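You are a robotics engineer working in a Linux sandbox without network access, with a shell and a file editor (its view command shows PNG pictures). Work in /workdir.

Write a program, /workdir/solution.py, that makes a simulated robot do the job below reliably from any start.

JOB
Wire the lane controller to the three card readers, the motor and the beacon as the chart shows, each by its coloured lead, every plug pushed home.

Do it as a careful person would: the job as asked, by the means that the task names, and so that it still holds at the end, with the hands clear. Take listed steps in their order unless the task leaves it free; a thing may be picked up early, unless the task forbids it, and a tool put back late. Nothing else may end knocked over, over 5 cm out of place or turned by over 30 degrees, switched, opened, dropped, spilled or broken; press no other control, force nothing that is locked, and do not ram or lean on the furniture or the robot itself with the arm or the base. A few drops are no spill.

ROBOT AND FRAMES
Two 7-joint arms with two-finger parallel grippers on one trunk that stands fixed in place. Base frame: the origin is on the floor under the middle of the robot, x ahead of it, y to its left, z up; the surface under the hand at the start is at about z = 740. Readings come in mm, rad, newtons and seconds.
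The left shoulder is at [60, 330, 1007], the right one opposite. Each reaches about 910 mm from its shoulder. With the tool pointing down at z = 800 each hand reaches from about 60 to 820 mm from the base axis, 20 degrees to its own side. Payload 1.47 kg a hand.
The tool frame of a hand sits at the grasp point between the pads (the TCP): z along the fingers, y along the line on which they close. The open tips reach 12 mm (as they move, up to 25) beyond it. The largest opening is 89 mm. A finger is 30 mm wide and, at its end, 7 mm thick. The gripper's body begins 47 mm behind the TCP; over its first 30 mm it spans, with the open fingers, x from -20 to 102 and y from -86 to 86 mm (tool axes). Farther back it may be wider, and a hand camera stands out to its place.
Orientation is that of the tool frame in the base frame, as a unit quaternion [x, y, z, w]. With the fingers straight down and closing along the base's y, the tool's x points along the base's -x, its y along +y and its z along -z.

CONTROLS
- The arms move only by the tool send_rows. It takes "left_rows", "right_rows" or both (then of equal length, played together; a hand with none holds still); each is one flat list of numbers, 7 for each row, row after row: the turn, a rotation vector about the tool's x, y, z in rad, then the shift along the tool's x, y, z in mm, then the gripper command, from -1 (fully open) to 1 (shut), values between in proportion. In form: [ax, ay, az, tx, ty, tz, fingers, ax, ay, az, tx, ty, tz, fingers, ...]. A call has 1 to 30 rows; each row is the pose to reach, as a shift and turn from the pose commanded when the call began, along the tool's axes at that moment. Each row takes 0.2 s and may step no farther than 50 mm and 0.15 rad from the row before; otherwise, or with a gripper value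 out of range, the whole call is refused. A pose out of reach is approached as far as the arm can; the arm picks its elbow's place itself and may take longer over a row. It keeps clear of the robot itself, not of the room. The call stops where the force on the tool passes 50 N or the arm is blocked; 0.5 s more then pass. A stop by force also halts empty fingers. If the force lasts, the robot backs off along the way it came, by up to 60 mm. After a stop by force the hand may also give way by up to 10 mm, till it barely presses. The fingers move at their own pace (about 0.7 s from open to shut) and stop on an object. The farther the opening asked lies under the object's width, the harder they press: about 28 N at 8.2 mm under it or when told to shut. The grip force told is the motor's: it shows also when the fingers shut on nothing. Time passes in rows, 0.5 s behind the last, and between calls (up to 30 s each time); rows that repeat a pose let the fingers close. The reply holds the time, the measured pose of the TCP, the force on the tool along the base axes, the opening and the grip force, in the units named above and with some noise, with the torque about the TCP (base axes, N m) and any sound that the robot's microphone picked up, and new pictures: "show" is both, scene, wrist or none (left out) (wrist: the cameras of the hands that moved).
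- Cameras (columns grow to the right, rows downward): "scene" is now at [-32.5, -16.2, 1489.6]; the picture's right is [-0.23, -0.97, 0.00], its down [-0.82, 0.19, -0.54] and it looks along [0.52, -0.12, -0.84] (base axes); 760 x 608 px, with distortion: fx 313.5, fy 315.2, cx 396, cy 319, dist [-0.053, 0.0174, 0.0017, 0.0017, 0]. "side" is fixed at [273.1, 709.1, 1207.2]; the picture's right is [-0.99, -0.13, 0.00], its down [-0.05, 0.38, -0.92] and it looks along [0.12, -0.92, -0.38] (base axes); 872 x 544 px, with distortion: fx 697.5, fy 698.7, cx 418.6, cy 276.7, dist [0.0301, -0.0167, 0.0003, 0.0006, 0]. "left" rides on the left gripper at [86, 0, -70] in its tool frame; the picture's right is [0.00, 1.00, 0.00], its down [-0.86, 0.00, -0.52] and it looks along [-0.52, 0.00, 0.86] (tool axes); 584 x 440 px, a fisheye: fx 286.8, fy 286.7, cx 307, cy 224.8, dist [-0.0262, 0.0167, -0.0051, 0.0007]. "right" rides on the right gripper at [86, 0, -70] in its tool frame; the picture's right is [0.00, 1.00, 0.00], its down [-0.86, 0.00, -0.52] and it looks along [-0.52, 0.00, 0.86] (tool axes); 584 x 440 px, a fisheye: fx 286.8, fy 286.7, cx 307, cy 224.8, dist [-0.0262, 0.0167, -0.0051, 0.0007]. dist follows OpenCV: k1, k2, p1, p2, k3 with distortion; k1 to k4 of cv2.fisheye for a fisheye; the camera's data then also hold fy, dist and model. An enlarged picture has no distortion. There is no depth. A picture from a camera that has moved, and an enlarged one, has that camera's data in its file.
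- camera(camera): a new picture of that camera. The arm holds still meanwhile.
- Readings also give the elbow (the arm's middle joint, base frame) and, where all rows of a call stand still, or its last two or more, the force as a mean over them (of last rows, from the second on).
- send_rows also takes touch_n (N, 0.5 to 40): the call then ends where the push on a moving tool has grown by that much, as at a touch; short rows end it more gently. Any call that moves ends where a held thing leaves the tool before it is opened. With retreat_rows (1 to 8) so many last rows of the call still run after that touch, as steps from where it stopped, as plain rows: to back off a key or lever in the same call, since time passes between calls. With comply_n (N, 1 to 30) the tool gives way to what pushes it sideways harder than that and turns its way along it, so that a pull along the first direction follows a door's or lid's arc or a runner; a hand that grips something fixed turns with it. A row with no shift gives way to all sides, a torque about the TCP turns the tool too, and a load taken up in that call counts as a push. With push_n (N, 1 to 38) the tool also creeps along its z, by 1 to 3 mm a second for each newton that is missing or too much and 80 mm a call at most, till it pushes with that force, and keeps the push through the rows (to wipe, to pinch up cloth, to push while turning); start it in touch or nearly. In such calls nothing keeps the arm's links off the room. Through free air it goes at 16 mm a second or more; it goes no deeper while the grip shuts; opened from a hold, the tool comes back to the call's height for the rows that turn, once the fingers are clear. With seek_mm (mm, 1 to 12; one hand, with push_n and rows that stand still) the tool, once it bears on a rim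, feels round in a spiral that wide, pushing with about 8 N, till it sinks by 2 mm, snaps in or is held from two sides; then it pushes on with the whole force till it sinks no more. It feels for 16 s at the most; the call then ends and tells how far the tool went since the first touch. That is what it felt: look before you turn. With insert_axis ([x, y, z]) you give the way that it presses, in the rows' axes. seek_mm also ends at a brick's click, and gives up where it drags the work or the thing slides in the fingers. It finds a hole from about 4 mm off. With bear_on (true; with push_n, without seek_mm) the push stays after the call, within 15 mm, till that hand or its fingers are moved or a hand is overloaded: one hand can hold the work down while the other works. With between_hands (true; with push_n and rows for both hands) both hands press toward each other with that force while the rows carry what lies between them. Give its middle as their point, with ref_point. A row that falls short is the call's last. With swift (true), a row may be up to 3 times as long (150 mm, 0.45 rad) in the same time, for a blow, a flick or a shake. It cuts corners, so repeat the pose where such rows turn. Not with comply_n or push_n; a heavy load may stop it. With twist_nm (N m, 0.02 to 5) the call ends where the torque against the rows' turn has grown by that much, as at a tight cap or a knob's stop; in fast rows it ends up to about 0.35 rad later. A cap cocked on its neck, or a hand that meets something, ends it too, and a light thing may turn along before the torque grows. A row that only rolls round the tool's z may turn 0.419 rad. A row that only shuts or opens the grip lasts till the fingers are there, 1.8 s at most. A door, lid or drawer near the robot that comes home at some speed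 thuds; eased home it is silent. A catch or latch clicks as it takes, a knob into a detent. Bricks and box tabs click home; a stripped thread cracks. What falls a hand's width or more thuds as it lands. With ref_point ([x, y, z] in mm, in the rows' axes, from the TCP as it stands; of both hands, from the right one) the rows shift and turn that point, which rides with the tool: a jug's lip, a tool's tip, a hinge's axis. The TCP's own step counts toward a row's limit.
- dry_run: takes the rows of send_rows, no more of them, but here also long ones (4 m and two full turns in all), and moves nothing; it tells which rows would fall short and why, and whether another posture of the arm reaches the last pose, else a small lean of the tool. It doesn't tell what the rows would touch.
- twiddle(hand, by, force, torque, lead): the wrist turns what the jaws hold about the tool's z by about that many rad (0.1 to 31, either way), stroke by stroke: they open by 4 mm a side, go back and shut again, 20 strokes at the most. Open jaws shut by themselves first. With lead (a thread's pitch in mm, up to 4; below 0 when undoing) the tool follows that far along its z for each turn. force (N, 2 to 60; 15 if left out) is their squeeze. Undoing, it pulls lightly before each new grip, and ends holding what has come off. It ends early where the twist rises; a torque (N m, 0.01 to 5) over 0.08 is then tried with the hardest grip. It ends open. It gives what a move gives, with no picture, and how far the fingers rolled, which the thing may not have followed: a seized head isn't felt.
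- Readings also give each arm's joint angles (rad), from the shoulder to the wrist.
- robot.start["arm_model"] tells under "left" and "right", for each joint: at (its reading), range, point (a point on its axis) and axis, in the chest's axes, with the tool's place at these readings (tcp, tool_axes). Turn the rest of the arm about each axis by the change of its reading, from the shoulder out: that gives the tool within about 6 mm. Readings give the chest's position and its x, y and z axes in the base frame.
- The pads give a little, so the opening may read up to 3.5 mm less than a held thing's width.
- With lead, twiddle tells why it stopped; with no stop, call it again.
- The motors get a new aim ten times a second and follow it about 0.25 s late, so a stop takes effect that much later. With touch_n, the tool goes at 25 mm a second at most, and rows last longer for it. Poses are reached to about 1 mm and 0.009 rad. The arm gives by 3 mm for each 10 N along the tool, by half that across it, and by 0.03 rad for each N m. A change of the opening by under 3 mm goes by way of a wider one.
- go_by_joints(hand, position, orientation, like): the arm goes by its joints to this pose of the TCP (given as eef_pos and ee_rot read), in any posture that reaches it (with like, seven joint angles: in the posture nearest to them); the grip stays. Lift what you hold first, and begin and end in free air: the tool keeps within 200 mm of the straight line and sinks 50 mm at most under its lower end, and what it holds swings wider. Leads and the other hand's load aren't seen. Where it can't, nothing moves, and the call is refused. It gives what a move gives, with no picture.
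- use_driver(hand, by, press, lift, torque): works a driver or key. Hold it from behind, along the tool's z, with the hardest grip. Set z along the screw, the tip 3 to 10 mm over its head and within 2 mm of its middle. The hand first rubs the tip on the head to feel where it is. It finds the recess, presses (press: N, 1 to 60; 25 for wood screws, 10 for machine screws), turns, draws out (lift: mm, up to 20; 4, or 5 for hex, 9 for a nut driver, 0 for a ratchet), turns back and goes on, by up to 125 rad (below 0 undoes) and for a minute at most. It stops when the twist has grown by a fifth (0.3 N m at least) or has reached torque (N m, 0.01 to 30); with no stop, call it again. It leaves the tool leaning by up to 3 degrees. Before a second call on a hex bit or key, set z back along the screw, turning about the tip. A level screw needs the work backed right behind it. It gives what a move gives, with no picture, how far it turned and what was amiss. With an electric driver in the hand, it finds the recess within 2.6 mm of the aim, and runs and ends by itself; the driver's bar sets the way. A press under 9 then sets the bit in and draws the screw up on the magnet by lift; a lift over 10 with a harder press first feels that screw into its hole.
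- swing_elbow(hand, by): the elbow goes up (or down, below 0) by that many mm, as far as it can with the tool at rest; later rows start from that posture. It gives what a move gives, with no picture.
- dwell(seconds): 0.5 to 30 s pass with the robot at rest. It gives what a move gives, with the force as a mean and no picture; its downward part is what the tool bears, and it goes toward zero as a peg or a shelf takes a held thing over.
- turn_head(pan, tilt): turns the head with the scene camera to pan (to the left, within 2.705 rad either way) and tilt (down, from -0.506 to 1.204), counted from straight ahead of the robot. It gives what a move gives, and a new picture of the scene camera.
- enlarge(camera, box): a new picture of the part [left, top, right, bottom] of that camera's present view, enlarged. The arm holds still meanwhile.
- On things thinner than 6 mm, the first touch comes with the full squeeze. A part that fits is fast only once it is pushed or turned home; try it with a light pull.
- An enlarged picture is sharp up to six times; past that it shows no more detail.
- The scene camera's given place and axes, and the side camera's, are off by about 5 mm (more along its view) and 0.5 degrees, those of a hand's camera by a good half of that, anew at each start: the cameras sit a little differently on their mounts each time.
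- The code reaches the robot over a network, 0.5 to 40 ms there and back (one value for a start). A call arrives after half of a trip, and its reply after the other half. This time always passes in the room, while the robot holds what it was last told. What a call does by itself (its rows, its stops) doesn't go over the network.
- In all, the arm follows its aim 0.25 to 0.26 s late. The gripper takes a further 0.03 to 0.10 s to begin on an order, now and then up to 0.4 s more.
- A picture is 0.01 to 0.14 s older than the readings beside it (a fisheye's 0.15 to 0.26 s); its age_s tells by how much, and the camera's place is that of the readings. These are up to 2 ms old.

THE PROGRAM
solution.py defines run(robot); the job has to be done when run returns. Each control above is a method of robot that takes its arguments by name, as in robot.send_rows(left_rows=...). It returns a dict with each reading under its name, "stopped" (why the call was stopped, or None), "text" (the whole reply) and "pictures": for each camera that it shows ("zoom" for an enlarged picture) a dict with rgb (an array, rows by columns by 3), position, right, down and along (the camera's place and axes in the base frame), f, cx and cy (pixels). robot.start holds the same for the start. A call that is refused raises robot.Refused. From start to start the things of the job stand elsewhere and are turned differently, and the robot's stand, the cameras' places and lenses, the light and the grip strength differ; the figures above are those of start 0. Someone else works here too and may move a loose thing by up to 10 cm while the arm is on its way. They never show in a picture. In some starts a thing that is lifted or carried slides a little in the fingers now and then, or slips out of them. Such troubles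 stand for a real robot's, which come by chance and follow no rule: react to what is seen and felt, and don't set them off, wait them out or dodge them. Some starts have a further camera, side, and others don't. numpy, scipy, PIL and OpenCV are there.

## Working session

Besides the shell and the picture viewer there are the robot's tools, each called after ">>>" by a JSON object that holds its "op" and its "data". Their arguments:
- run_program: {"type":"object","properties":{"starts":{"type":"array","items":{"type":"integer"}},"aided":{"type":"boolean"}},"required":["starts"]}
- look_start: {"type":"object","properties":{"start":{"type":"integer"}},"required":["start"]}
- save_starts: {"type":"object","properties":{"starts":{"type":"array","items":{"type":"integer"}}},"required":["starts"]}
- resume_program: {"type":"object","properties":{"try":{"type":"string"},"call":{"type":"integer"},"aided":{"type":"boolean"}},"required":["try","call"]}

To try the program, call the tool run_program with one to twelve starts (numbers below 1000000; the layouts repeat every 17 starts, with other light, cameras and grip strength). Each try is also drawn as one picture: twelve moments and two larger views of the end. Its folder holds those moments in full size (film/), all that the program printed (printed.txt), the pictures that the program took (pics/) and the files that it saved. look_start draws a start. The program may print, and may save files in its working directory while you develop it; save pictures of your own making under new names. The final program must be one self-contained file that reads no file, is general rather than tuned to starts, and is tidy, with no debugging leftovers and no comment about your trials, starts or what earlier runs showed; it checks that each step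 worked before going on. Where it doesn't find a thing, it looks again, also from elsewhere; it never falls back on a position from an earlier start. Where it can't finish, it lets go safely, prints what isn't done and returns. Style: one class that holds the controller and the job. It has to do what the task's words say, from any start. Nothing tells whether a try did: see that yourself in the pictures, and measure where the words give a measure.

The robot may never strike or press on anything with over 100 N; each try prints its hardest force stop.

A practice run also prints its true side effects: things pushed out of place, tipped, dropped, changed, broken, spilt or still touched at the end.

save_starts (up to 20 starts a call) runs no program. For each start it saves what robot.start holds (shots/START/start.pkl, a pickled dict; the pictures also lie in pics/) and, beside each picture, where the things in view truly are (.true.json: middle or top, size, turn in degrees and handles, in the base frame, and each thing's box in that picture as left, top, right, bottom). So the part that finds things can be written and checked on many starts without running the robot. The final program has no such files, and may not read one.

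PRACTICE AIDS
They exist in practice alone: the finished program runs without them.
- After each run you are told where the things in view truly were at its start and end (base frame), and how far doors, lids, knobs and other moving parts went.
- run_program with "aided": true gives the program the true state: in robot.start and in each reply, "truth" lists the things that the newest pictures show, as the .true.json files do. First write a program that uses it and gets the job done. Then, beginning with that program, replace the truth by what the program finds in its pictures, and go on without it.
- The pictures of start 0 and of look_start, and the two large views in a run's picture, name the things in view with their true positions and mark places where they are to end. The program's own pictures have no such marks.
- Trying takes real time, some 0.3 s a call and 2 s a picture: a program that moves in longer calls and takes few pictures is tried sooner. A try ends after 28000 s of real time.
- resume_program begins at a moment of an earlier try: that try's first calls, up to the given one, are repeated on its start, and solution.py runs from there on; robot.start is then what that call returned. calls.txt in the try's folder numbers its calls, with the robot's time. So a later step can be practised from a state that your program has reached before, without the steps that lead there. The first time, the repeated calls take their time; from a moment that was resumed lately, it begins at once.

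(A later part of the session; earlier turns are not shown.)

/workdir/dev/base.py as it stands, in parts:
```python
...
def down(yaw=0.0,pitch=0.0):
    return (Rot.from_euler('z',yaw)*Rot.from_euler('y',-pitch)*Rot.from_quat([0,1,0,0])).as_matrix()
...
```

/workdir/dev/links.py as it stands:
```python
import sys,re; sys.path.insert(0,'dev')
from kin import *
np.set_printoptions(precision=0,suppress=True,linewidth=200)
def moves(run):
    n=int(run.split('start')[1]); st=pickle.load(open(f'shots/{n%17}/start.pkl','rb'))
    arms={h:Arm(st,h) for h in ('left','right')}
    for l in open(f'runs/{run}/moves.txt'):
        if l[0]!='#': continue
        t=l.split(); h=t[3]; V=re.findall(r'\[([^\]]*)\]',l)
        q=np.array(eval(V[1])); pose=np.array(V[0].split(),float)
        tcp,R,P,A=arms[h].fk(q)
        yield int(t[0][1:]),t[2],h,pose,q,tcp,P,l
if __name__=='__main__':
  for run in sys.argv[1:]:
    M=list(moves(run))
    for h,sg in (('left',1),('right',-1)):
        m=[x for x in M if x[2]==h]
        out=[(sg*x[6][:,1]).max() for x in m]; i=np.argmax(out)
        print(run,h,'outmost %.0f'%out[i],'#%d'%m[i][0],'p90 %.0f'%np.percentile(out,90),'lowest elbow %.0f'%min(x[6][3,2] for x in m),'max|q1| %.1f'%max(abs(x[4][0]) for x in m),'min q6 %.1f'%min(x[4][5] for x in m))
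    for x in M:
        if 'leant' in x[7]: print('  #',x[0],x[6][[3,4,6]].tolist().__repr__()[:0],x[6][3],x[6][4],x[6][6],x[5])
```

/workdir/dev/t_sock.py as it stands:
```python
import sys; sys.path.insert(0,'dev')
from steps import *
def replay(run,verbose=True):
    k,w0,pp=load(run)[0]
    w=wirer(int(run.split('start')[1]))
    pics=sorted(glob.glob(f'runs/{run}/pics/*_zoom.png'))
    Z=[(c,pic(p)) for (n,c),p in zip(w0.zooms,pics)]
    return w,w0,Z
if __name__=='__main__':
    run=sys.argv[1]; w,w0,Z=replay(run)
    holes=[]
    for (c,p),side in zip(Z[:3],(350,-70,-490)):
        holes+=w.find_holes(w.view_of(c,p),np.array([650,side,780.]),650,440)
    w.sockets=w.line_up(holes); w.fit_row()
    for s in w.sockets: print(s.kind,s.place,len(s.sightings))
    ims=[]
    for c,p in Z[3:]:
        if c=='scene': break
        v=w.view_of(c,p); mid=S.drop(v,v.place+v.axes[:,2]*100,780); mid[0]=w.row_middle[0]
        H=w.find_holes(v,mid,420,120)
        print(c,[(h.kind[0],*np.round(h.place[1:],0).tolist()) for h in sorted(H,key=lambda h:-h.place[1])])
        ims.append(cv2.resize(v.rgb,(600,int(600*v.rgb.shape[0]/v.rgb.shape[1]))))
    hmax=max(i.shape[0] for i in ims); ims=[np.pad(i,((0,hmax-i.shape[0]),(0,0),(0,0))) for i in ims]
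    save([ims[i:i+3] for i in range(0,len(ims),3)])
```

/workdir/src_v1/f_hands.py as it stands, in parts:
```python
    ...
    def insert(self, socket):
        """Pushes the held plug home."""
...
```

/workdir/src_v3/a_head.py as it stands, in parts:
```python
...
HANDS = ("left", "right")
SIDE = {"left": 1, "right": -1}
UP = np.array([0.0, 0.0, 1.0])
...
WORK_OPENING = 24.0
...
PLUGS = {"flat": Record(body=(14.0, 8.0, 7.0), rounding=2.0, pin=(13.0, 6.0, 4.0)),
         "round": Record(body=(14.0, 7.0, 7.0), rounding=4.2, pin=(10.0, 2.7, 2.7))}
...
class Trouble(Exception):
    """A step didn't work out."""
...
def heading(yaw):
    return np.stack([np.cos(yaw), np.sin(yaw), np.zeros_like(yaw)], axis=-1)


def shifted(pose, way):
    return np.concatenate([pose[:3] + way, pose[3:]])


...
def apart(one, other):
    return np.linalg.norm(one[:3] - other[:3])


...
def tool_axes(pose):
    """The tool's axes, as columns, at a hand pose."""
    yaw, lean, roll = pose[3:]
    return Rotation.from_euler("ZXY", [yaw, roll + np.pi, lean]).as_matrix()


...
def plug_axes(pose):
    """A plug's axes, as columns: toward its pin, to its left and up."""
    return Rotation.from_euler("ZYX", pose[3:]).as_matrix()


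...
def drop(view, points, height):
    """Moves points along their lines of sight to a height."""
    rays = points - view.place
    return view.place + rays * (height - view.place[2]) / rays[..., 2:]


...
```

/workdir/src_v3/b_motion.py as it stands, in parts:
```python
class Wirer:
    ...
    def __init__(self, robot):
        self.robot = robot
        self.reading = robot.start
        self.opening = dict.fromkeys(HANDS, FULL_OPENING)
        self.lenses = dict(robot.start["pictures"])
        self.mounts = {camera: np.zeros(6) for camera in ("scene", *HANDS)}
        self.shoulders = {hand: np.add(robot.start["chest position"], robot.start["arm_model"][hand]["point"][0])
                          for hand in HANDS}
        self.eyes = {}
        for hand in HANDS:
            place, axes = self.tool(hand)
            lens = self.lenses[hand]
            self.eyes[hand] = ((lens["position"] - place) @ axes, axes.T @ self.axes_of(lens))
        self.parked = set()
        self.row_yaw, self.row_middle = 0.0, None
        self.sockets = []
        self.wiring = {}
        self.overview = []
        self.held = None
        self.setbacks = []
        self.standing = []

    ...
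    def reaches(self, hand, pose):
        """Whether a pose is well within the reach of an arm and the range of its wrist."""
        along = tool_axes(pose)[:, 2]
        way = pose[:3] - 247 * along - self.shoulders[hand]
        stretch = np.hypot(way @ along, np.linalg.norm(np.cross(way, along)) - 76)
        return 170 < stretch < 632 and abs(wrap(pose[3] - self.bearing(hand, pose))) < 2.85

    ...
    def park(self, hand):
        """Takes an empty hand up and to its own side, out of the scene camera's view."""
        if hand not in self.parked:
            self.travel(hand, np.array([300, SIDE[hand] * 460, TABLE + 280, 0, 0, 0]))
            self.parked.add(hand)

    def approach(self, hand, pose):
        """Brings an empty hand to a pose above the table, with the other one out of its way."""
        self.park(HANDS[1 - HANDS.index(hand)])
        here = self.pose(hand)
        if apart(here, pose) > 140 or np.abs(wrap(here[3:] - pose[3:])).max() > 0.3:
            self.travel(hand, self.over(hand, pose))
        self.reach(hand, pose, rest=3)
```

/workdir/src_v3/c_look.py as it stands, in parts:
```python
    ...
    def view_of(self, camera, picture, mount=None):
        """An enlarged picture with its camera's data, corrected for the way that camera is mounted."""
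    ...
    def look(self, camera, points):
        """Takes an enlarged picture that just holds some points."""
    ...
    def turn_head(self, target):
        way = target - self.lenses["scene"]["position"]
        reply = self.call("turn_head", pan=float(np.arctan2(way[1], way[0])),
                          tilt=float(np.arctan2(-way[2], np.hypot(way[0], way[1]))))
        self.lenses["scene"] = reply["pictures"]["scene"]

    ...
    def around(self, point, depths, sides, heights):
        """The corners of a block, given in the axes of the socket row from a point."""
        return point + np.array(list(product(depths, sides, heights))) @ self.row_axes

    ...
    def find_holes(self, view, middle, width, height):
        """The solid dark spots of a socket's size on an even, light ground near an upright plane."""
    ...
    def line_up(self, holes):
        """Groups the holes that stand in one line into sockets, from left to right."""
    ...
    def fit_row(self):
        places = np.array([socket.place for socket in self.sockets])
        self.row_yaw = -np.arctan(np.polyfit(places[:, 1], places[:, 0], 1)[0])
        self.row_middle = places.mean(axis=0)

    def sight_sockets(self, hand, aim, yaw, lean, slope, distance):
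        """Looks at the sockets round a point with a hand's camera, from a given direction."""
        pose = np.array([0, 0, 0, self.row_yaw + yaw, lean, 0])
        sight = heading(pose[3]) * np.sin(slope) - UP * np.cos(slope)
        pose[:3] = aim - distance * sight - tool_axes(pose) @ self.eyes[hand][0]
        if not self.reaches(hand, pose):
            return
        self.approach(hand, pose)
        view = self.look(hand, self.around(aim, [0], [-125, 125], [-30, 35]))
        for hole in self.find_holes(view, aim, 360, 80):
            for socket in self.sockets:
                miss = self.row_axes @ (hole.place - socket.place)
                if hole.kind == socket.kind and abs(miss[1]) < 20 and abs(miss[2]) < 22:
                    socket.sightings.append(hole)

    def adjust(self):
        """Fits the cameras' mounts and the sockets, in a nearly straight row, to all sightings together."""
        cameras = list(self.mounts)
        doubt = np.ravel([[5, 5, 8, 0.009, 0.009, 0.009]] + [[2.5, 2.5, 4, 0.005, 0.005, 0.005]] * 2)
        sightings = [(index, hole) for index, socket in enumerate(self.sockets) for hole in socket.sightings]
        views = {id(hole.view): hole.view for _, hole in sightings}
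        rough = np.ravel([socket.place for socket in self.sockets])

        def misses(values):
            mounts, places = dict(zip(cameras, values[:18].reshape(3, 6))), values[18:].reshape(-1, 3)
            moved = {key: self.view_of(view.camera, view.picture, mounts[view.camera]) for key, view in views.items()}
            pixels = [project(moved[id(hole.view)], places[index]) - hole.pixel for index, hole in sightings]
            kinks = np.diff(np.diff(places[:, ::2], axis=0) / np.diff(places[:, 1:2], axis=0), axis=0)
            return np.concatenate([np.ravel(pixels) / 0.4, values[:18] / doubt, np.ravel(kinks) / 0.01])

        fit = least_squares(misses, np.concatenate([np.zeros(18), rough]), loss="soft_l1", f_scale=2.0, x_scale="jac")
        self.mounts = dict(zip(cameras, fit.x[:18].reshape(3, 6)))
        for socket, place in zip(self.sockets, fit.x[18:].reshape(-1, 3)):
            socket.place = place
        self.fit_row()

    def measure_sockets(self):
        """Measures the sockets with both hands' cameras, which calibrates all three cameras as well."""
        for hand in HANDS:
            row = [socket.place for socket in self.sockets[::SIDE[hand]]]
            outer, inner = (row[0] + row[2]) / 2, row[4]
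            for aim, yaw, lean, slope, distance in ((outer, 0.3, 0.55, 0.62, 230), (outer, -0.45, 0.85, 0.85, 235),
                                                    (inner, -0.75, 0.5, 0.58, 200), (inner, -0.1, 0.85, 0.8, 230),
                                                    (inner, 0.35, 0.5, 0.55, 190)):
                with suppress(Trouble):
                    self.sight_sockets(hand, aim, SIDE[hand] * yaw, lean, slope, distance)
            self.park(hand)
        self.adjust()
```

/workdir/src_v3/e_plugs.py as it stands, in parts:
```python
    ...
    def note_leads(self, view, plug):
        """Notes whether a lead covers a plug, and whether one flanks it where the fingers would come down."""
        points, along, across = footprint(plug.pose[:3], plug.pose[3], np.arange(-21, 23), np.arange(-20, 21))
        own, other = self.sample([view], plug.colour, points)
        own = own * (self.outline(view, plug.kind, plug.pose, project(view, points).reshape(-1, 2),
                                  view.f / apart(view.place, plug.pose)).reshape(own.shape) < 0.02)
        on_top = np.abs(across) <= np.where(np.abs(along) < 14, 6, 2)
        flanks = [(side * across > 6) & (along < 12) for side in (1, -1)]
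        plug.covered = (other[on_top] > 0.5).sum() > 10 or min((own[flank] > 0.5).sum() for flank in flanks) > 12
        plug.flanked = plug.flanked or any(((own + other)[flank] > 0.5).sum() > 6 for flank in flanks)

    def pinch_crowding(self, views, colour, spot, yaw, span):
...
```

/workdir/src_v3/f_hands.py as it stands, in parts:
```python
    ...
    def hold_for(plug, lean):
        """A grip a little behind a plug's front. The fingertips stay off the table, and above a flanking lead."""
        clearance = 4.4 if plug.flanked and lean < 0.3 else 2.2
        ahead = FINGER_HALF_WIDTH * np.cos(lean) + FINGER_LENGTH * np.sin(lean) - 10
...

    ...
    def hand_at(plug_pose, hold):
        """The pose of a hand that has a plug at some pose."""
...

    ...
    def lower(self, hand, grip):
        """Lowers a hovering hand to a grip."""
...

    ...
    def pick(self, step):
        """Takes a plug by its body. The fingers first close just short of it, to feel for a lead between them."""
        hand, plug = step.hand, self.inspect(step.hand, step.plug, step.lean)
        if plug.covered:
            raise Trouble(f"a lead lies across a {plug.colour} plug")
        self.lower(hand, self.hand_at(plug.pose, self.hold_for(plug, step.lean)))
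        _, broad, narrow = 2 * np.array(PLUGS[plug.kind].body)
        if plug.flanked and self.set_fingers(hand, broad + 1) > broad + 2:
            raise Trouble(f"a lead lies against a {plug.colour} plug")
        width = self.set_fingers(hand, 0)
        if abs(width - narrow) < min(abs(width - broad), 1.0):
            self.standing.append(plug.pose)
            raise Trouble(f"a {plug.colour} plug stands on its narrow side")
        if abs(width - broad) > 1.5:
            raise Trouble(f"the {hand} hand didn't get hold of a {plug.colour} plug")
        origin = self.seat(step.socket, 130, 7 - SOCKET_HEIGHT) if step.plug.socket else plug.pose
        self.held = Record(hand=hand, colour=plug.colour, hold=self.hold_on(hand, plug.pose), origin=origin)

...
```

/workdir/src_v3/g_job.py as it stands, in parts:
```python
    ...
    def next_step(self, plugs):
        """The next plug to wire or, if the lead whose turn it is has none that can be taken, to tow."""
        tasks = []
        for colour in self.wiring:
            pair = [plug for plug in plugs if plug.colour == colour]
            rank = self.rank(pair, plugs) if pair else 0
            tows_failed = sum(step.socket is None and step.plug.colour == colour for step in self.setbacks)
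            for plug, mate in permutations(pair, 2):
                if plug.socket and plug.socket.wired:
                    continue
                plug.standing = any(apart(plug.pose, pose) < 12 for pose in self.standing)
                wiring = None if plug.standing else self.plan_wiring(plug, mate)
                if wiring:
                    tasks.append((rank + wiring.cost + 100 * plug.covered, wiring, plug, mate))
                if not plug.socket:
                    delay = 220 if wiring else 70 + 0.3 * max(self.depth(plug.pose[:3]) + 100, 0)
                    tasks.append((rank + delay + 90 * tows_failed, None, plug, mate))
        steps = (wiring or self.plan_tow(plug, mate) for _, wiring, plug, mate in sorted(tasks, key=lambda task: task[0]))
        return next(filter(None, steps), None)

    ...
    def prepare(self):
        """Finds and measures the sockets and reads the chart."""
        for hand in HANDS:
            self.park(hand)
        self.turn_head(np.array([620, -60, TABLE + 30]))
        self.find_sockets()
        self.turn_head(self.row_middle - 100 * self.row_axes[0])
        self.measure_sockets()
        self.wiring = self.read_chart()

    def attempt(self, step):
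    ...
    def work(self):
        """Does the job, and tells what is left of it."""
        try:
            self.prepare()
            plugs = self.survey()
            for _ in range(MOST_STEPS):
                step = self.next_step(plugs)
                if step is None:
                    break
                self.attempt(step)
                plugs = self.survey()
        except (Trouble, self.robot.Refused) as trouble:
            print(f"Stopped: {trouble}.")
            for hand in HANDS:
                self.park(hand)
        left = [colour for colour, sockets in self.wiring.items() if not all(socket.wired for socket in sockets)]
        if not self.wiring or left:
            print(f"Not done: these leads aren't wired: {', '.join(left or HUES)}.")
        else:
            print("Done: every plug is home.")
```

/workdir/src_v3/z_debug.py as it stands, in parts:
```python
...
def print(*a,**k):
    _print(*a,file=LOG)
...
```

View /workdir/v/t.png

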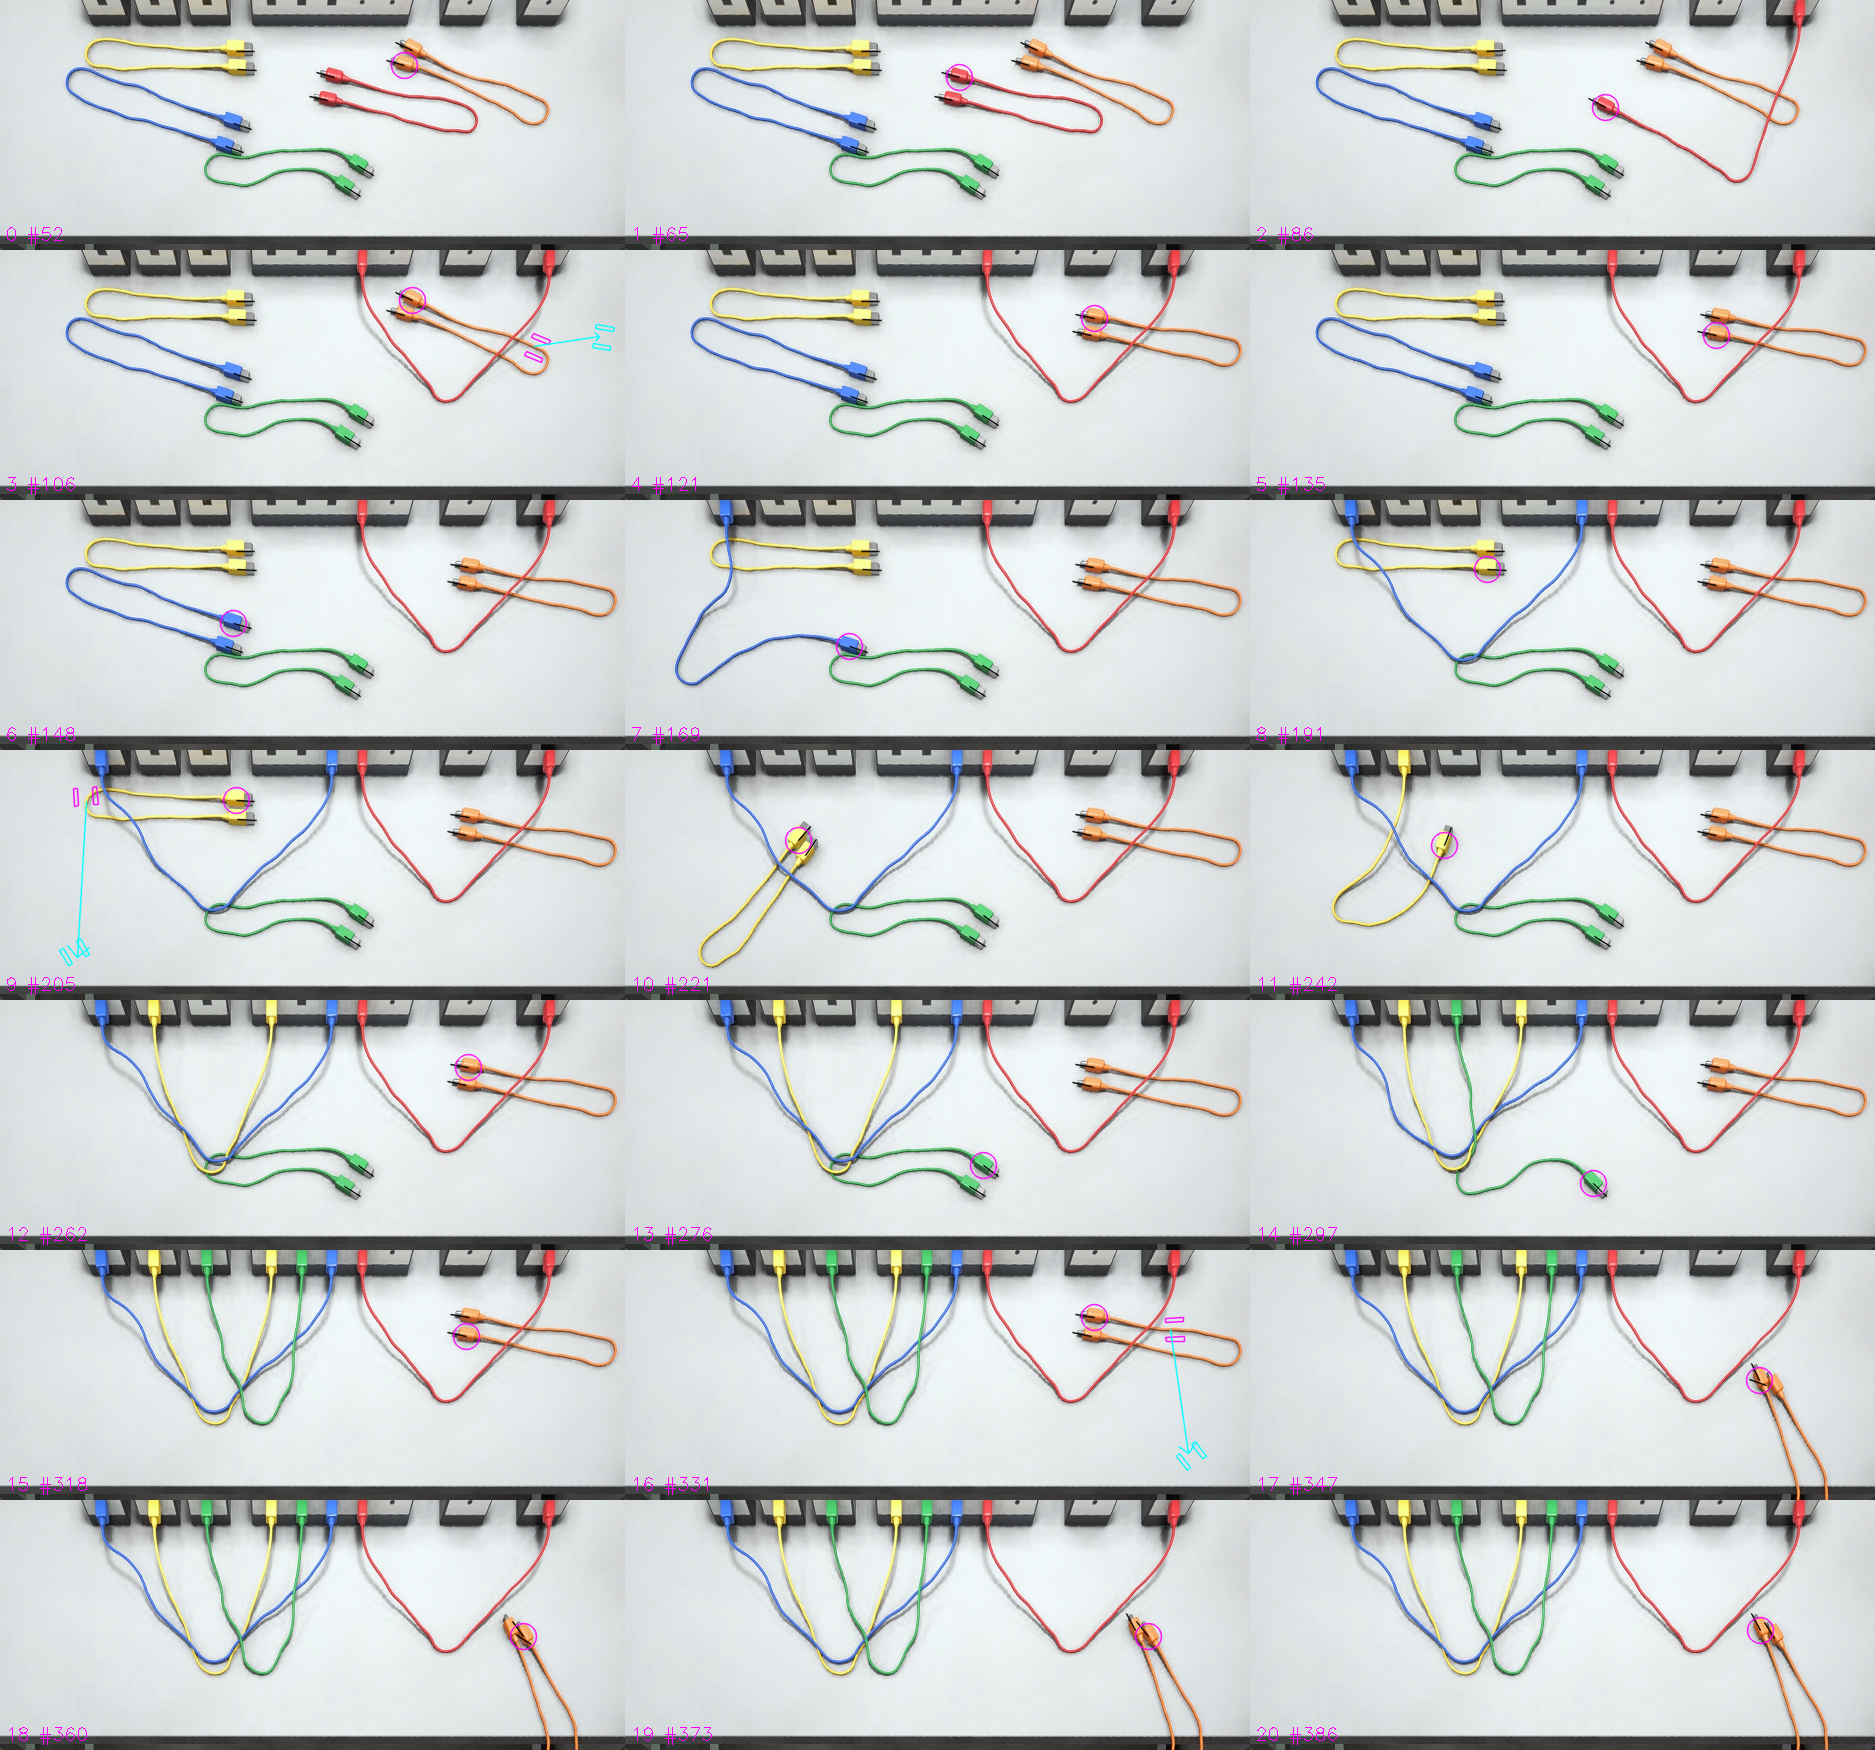

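```bash
cd /workdir && for n in 59 128 142 198 228 269 325 354 367 380 393; do grep -B1 "^#$n " runs/018_start18/moves.txt | cut -c1-75 | tr '\n' ' '; grep "^#$n " runs/018_start18/moves.txt | grep -o 'F \[[^]]*\]'; done; grep -B2 -A8 '^#19 ' runs/018_start19/moves.txt | cut -c1-200;  grep -B2 -A12 '^#25 ' runs/018_start19/moves.txt | cut -c1-200; python3 dev/links.py 018_start18 018_start19 018_start21 018_start22 018_start23 018_start28 018_start29
```

```text
   goal [ 649.  -195.8  771.3   73.9    5.7    0. ] #59 t96.9 send_rows right 8 [ 648.1 -198.   779.9   73.8    6.     0.1] [0. F [-0.4, -0.8, 1.2]
   goal [ 646.3 -299.6  769.1   79.8    5.7    0. ] #128 t244.0 send_rows right 7 [ 648.1 -298.7  771.4   79.8    5.5   -0.1] [ F [-0.4, -0.7, 2.1]
   goal [ 618.  -294.7  769.1   78.8    5.7    0. ] #142 t267.2 send_rows right 8 [ 619.5 -293.1  771.6   79.2    5.9   -0. ] [ F [-0.7, 0.0, 0.4]
   goal [644.7  83.8 769.1 265.6   5.7   0. ] #198 t385.7 send_rows left 8 [646.9  82.8 771.3 -94.6   5.7   0.1] [0.401,  F [-1.4, 0.9, 3.7]
   goal [605.1 185.4 771.3 321.8   5.7   0. ] #228 t441.8 send_rows left 8 [606.2 185.4 771.3 -38.1   5.7  -0.2] [0.204,  F [-0.6, 0.1, 1.2]
   goal [ 646.6 -299.2  769.1   79.7    5.7    0. ] #269 t520.2 send_rows right 8 [ 647.9 -299.9  771.4   79.7    5.8   -0. ] [ F [1.6, 0.4, 1.6]
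   goal [ 616.5 -294.5  769.1   79.9    5.7    0. ] #325 t627.6 send_rows right 8 [ 615.7 -293.1  771.1   79.9    5.5    0. ] [ F [-0.8, -0.1, 0.6]
   goal [ 541.5 -360.5  771.3   24.     5.7    0. ] #354 t678.6 send_rows right 8 [ 541.3 -360.3  780.7   24.2    5.7    0.2] [ F [-0.4, 1.5, 0.4]
   goal [ 531.8 -384.2  771.3  391.6    5.7    0. ] #367 t694.4 send_rows right 8 [ 533.8 -384.3  778.1   32.     5.5   -0. ] [ F [-0.8, 0.6, 1.7]
   goal [ 532.  -384.2  771.3  391.7    5.7    0. ] #380 t710.0 send_rows right 8 [ 532.5 -384.9  777.7   31.7    5.8   -0.1] [ F [0.5, 0.9, 0.2]
   goal [ 541.7 -361.   771.3   23.7    5.7    0. ] #393 t725.5 send_rows right 8 [ 541.4 -361.8  780.5   23.8    5.7    0.3] [ F [-1.2, 0.3, 0.9]
#17 t25.3 send_rows left 5 [496.3 225.1 846.1 -42.8  28.7   0.3] [-0.515, -0.021, 0.768, 2.567, 1.063, 0.276, -1.484] w 88.7 0.0 F [-0.3, 0.6, 0.1] ["left joints allow a turn about the tool's z of: [1
   goal [496.3 225.1 876.1 -42.8  28.7   0.3] [467.1 232.1 905.  -42.8  28.7   0.3]
#19 t26.5 send_rows left 3 [467.9 231.7 905.6 -42.7  29.2  -0. ] [-0.497, -0.36, 0.677, 2.637, 1.028, 0.567, -1.381] w 88.7 0.1 F [1.2, 0.0, -0.2] ["left joints allow a turn about the tool's z of: [1.
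#21 t28.2 go_by_joints left 0 [441.6 191.4 905.2 -24.1  38.9  -0.2] [0.363, -0.325, 0.22, 2.798, 1.326, -0.04, -1.161] w 88.7 0.1 F [0.6, -0.2, -0.1] []
#23 t29.9 go_by_joints left 0 [434.9 181.3 905.2 -19.3  41.4   0. ] [0.44, -0.34, 0.12, 2.953, 0.557, -0.213, -0.358] w 88.7 0.1 F [0.0, -0.2, -0.1] []
#24 t30.9 go_by_joints left 0 [428.2 171.3 905.  -14.7  43.7  -0.4] [0.218, -0.333, 0.442, 2.976, 0.576, -0.281, -0.175] w 88.7 0.1 F [-0.5, -0.5, -0.2] []
#25 t32.1 go_by_joints left 0 [421.  161.6 905.3 -10.1  46.3   0.1] [-0.065, -0.374, 0.848, 2.983, 0.649, -0.318, -0.023] w 88.7 0.0 F [0.7, 0.1, 0.1] []
   goal [414.8 151.2 905.   -5.3  48.7   0. ]
#27 t34.0 send_rows left 4 [415.7 151.1 905.3  -5.3  48.7   0.2] [0.188, -0.138, 0.812, 2.841, 1.285, -0.574, -0.471] w 88.7 0.0 F [0.2, -0.1, -0.1] ["left joints allow a turn about the tool's z of: [
   goal [441.5 137.7 830.3  -5.3  48.7   0. ]
#28 t35.8 send_rows left 6 [438.7 137.2 828.5  -5.4  48.7  -0.3] [0.18, 0.391, 0.707, 2.768, 0.911, -0.99, -0.271] w 88.7 0.2 F [-0.4, -0.1, 0.9] ["left joints allow a turn about the tool's z of: [2.9
#23 t29.9 go_by_joints left 0 [434.9 181.3 905.2 -19.3  41.4   0. ] [0.44, -0.34, 0.12, 2.953, 0.557, -0.213, -0.358] w 88.7 0.1 F [0.0, -0.2, -0.1] []
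#24 t30.9 go_by_joints left 0 [428.2 171.3 905.  -14.7  43.7  -0.4] [0.218, -0.333, 0.442, 2.976, 0.576, -0.281, -0.175] w 88.7 0.1 F [-0.5, -0.5, -0.2] []
#25 t32.1 go_by_joints left 0 [421.  161.6 905.3 -10.1  46.3   0.1] [-0.065, -0.374, 0.848, 2.983, 0.649, -0.318, -0.023] w 88.7 0.0 F [0.7, 0.1, 0.1] []
   goal [414.8 151.2 905.   -5.3  48.7   0. ]
#27 t34.0 send_rows left 4 [415.7 151.1 905.3  -5.3  48.7   0.2] [0.188, -0.138, 0.812, 2.841, 1.285, -0.574, -0.471] w 88.7 0.0 F [0.2, -0.1, -0.1] ["left joints allow a turn about the tool's z of: [
   goal [441.5 137.7 830.3  -5.3  48.7   0. ]
#28 t35.8 send_rows left 6 [438.7 137.2 828.5  -5.4  48.7  -0.3] [0.18, 0.391, 0.707, 2.768, 0.911, -0.99, -0.271] w 88.7 0.2 F [-0.4, -0.1, 0.9] ["left joints allow a turn about the tool's z of: [2.9
   goal [438.7 137.2 858.5  -5.4  48.7  -0.3] [412.  150.8 905.   -5.4  48.7  -0.3]
#30 t37.1 send_rows left 3 [414.8 150.8 907.8  -5.4  48.7  -0.3] [0.19, -0.159, 0.81, 2.843, 1.295, -0.555, -0.476] w 88.7 0.0 F [-0.3, -0.1, 0.4] ["left joints allow a turn about the tool's z of: [2.
#31 t40.1 go_by_joints left 0 [452.4  89.2 905.   20.4  28.5  -0.1] [0.784, -0.075, -0.096, 2.407, -0.726, 0.679, 1.588] w 88.7 0.0 F [0.2, -0.2, -0.2] []
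   goal [477.8  72.7 840.1  20.5  28.6   0. ]
#32 t41.8 send_rows left 6 [477.3  74.2 840.2  20.3  28.9  -0. ] [0.761, 0.157, -0.11, 2.335, -0.873, 0.538, 1.747] w 88.7 0.1 F [0.2, -0.2, -0.7] ["left joints allow a turn about the tool's z of: [4.
   goal [477.3  74.2 870.2  20.3  28.9  -0. ] [451.7  89.9 905.   20.3  28.9  -0. ]
#34 t43.1 send_rows left 3 [452.2  88.2 906.1  20.3  28.9  -0.1] [0.764, -0.077, -0.073, 2.407, -0.737, 0.679, 1.6] w 88.7 0.0 F [-0.4, 0.1, 0.3] ["left joints allow a turn about the tool's z of: [4.5
#35 t46.2 go_by_joints left 0 [ 299.8  460.3 1020.     0.     0.1    0.1] [-0.48, -0.724, -0.012, 2.503, -0.009, 1.361, -0.487] w 88.7 0.1 F [0.1, -0.5, 0.3] []
018_start18 left outmost 487 #13 p90 432 lowest elbow 1124 max|q1| 2.0 min q6 -0.6
018_start18 right outmost 555 #34 p90 460 lowest elbow 1131 max|q1| 1.6 min q6 -0.5
018_start19 left outmost 494 #143 p90 460 lowest elbow 1154 max|q1| 2.9 min q6 -1.0
018_start19 right outmost 460 #97 p90 364 lowest elbow 1216 max|q1| 1.5 min q6 -0.9
018_start21 left outmost 598 #13 p90 446 lowest elbow 1136 max|q1| 1.8 min q6 -0.7
018_start21 right outmost 478 #34 p90 448 lowest elbow 1166 max|q1| 1.7 min q6 -0.7
018_start22 left outmost 460 #169 p90 359 lowest elbow 1090 max|q1| 1.9 min q6 -0.1
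018_start22 right outmost 573 #757 p90 494 lowest elbow 1170 max|q1| 2.2 min q6 -0.5
018_start23 left outmost 568 #13 p90 387 lowest elbow 1148 max|q1| 2.2 min q6 -0.5
018_start23 right outmost 479 #34 p90 452 lowest elbow 1155 max|q1| 2.1 min q6 -0.6
018_start28 left outmost 484 #13 p90 446 lowest elbow 1177 max|q1| 1.7 min q6 -0.6
018_start28 right outmost 475 #34 p90 447 lowest elbow 1157 max|q1| 1.7 min q6 -0.6
018_start29 left outmost 572 #13 p90 382 lowest elbow 1140 max|q1| 1.6 min q6 -0.5
018_start29 right outmost 468 #34 p90 440 lowest elbow 1150 max|q1| 2.1 min q6 -0.6
```

```bash
cd /workdir && python3 - <<'EOF'
def sub(p,old,new):
    s=open(p).read(); assert s.count(old)==1,(p,old); open(p,'w').write(s.replace(old,new))
p='src/c_look.py'; s=open(p).read()
old=s[s.index("    def sight_sockets("):s.index("    def adjust(self):")]
sub(p,old,'''    def sight_holes(self, hand, aim, yaw, lean, slope, distance):
        """The holes that a hand's camera sees round a point, from a given direction."""
        pose = np.array([0, 0, 0, self.row_yaw + yaw, lean, 0])
        sight = heading(pose[3]) * np.sin(slope) - UP * np.cos(slope)
        pose[:3] = aim - distance * sight - tool_axes(pose) @ self.eyes[hand][0]
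        if not self.reaches(hand, pose):
            return []
        self.approach(hand, pose)
        return self.find_holes(self.look(hand, self.around(aim, [0], [-125, 125], [-30, 35])), aim, 360, 130)

    def note_holes(self, holes):
        """Adds holes to the sightings of the sockets that they match, if the whole row is shifted to suit most."""
        pairs = [(hole, socket, way) for hole, socket in product(holes, self.sockets) if hole.kind == socket.kind
                 and np.linalg.norm(way := drop(hole.view, hole.place, socket.place[2]) - socket.place) < 70]
        agreeing = ([pair for pair in pairs if apart(pair[2], shift) < 14] for _, _, shift in pairs)
        for hole, socket, _ in max(agreeing, key=len, default=[]):
            socket.sightings.append(hole)

''')
s=open(p).read()
old=s[s.index("    def measure_sockets("):]
sub(p,old,'''    def measure_sockets(self):
        """Measures the sockets with both hands' cameras, which calibrates all three cameras as well."""
        for farther in (1, 1.2, 1.4):
            holes = []
            for hand in HANDS:
                row = [socket.place for socket in self.sockets[::SIDE[hand]]]
                outer, inner = (row[0] + row[2]) / 2, row[4]
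                for aim, yaw, lean, slope, distance in (
                        (outer, 0.3, 0.55, 0.62, 230), (outer, -0.45, 0.85, 0.85, 235), (inner, -0.75, 0.5, 0.58, 200),
                        (inner, -0.1, 0.85, 0.8, 230), (inner, 0.35, 0.5, 0.55, 190)):
                    with suppress(Trouble):
                        holes += self.sight_holes(hand, aim, SIDE[hand] * yaw, lean, slope, distance * farther)
            self.note_holes(holes)
            self.adjust()
            if all(any(hole.view.camera in HANDS for hole in socket.sightings) for socket in self.sockets):
                return
        raise Trouble("the hands' cameras didn't see every socket")
''')
# park before the chart is read
sub('src/g_job.py','''        self.measure_sockets()
        self.wiring''','''        self.measure_sockets()
        self.stand_clear()
        self.wiring''')
sub('src/g_job.py','''        for hand in HANDS:
            self.park(hand)
        self.turn_head(np''','''        self.stand_clear()
        self.turn_head(np''')
sub('src/g_job.py','''        for hand in HANDS:
            self.park(hand)
        middle, sides''','''        self.stand_clear()
        middle, sides''')
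sub('src/g_job.py','''            print(f"Stopped: {trouble}.")
            for hand in HANDS:
                self.park(hand)
''','''            print(f"Stopped: {trouble}.")
            with suppress(self.robot.Refused):
                self.stand_clear()
''')
sub('src/b_motion.py','''    def approach(self''','''    def stand_clear(self):
        for hand in HANDS:
            self.park(hand)

    def approach(self''')
# flanks
sub('src/e_plugs.py','''        plug.flanked = plug.flanked or any(((own + other)[flank] > 0.5).sum() > 6 for flank in flanks)
''','''        plug.flanks = np.array([((own + other)[flank] > 0.5).sum() for flank in flanks])
        plug.flanked = plug.flanks.max() > 6
''')
sub('src/e_plugs.py','''np.arange(-21, 23), np.arange(-20, 21))''','''np.arange(-21, 23), np.arange(-27, 28))''')
sub('src/e_plugs.py','''        plug.covered = (other[on_top] > 0.5).sum() > 10 or min((own[flank] > 0.5).sum() for flank in flanks) > 12
''','''        plug.covered = ((other[on_top] > 0.5).sum() > 10
                        or min((own[flank & (np.abs(across) < 21)] > 0.5).sum() for flank in flanks) > 12)
''')
sub('src/e_plugs.py','''Notes whether a lead covers a plug, and whether one flanks it where the fingers would come down.''','''Notes whether a lead covers a plug, and how much flanks it, left and right, where the fingers come down.''')
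sub('src/f_hands.py','''        self.lower(hand, self.hand_at(plug.pose, self.hold_for(plug, step.lean)))
        _, broad, narrow = 2 * np.array(PLUGS[plug.kind].body)
''','''        _, broad, narrow = 2 * np.array(PLUGS[plug.kind].body)
        aside = ((WORK_OPENING - broad) / 2 - 2.2) * (plug.flanks[1] - plug.flanks[0]) / (plug.flanks.sum() + 6)
        beside = shifted(plug.pose, aside * plug_axes(plug.pose)[:, 1])
        self.lower(hand, self.hand_at(beside, self.hold_for(plug, step.lean)))
''')
sub('src/g_job.py','''            rank = self.rank(pair, plugs) if pair else 0
            tows_failed = sum(step.socket is None and step.plug.colour == colour for step in self.setbacks)
''','''            failed = [step for step in self.setbacks if step.plug.colour == colour]
            rank = self.rank(pair, plugs) + 15 * len(failed) ** 2 if pair else 0
            tows_failed = sum(step.socket is None for step in failed)
''')
EOF
grep -n "flanked" src/*.py | cut -c1-170; ./build.sh
cat > dev/t_match.py <<'EOF'
import sys; sys.path.insert(0,'dev')
from t_sock import *
for run in sys.argv[1:]:
    w,w0,Z=replay(run)
    holes=[]
    for (c,p),side in zip(Z[:3],(350,-70,-490)):
        holes+=w.find_holes(w.view_of(c,p),np.array([650,side,780.]),650,440)
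    w.sockets=w.line_up(holes); w.fit_row(); rough=np.array([s.place for s in w.sockets]); H=[]
    for c,p in Z[3:]:
        if c=='scene': break
        v=w.view_of(c,p); d=v.axes[:,2]; mid=v.place+d*(w.row_middle[0]-v.place[0])/d[0]; mid[2]=780
        H+=w.find_holes(v,mid,420,130)
    w.note_holes(H); w.adjust(); P=np.array([s.place for s in w.sockets])
    true=np.array([280,200,120,22,-24,-70,-116,-162,-280,-400.]); true+=50*np.round(np.mean(P[:,1]-true)/50)
    print(run,len(H),[len(s.sightings) for s in w.sockets],'rough off',(rough-P).mean(0).round(0),'err',np.abs(P[:,1]-true).max().round(1),np.abs(P[:,0]-15-50*np.round((P[:,0]-15)/50)).max().round(1),np.abs(P[:,2]-780).max().round(1))
EOF
python3 dev/t_match.py $(ls runs | grep '^01[678]')
```

```text
src/e_plugs.py:60:        return Record(colour=colour, kind=kind, pose=pose, fit=min(fits), socket=None, covered=False, flanked=False)
src/e_plugs.py:112:                      socket=None, covered=True, flanked=True)
src/e_plugs.py:125:        plug.flanked = plug.flanks.max() > 6
src/f_hands.py:26:        clearance = 4.4 if plug.flanked and lean < 0.3 else 2.2
src/f_hands.py:108:        if plug.flanked and self.set_fingers(hand, broad + 1) > broad + 2:
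src/g_job.py:74:            cost = (100 * abs(lean - (0.1 if plug.flanked else 0.25)) - 0.02 * SIDE[hand] * (socket.place[1] + plug.pose[1])
src/z_debug.py:11:def _pl(x): return '%s %s fit %.2f%s%s%s'%(x.colour,_p(x.pose),getattr(x,'fit',0),' COV'*int(x.covered),' fl'*int(x.flanked),' IN' if x.socket else '')
016_start0 75 [2, 3, 6, 7, 7, 7, 8, 7, 3, 1] rough off [-0.  7.  0.] err 1.1 0.9 0.9
016_start10 64 [2, 2, 5, 7, 7, 6, 7, 6, 3, 3] rough off [3. 9. 0.] err 0.6 1.3 0.6
016_start8 69 [2, 2, 6, 7, 7, 7, 7, 6, 3, 2] rough off [-2.  0.  0.] err 0.1 0.3 0.8
016_start9 63 [2, 2, 4, 7, 7, 7, 7, 7, 4, 3] rough off [10. -5.  1.] err 0.7 1.5 1.5
017_start17 61 [2, 3, 3, 7, 7, 7, 8, 8, 3, 3] rough off [19. -3. -0.] err 1.0 1.1 1.2
017_start25 63 [2, 2, 4, 8, 7, 7, 8, 7, 3, 2] rough off [ 6. -8. -0.] err 0.1 0.5 0.4
017_start26 69 [3, 3, 8, 7, 7, 7, 8, 9, 4, 3] rough off [-8.  1.  1.] err 0.6 1.0 0.9
017_start27 58 [3, 3, 6, 8, 8, 7, 8, 9, 3, 4] rough off [-16.  -3.   2.] err 1.1 1.2 2.1
018_start18 57 [3, 3, 6, 7, 7, 7, 8, 8, 4, 3] rough off [-16.  -3.   2.] err 0.4 1.4 2.5
018_start19 71 [3, 3, 4, 8, 8, 7, 7, 8, 3, 4] rough off [-5. -5. -1.] err 0.5 0.4 0.9
018_start21 69 [3, 3, 8, 7, 7, 7, 8, 8, 4, 3] rough off [-2. -0. -0.] err 0.9 0.4 0.5
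018_start22 55 [2, 2, 3, 8, 7, 7, 7, 9, 4, 3] rough off [-14. -17.   0.] err 0.5 0.5 1.1
018_start23 71 [3, 3, 5, 8, 7, 7, 8, 8, 3, 4] rough off [-1. -9.  1.] err 0.5 0.8 2.5
018_start28 70 [3, 3, 5, 7, 7, 7, 7, 7, 4, 3] rough off [11. -2.  0.] err 0.4 0.3 0.4
018_start29 78 [3, 3, 7, 8, 8, 7, 8, 7, 3, 4] rough off [-1.  2.  1.] err 0.6 1.0 1.4
```

```bash
cd /workdir && grep -h '^   held' runs/01[78]*/log.txt | python3 -c "
import sys,re,numpy as np
A=np.array([[float(x) for x in re.findall(r'\[([^\]]*)\]',l)[0].split()]+[float(l.split()[-1])] for l in sys.stdin])
np.set_printoptions(precision=2,suppress=True);print(len(A)); print(A.min(0),A.max(0),A.std(0),sep='\n')"; grep -h '!#' runs/01[78]*/log.txt | grep -v 'by as much as was asked' | cut -c1-220 | head -20;  grep -h ' pushed ' runs/01[78]*/log.txt | python3 -c "
import sys,re,numpy as np
A=np.array([[float(x) for x in re.findall(r'\[([^\]]*)\]',l)[0].split()] for l in sys.stdin])
np.set_printoptions(precision=2,suppress=True);print(len(A)); print(A.min(0),A.max(0),A.std(0),sep='\n')"
```

```text
126
[ -1.6   -1.6   -0.    -0.9  -22.8    0.     0.66]
[ 5.2   1.4  -0.    1.5  23.1   0.    0.93]
[1.1  0.64 0.   0.5  5.07 0.   0.04]
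115
[-2.4 -4.1 -3.2 -0.5  0.3  0. ]
[4.8 0.7 3.1 1.2 9.1 0. ]
[1.15 1.05 0.74 0.25 1.18 0.  ]
```

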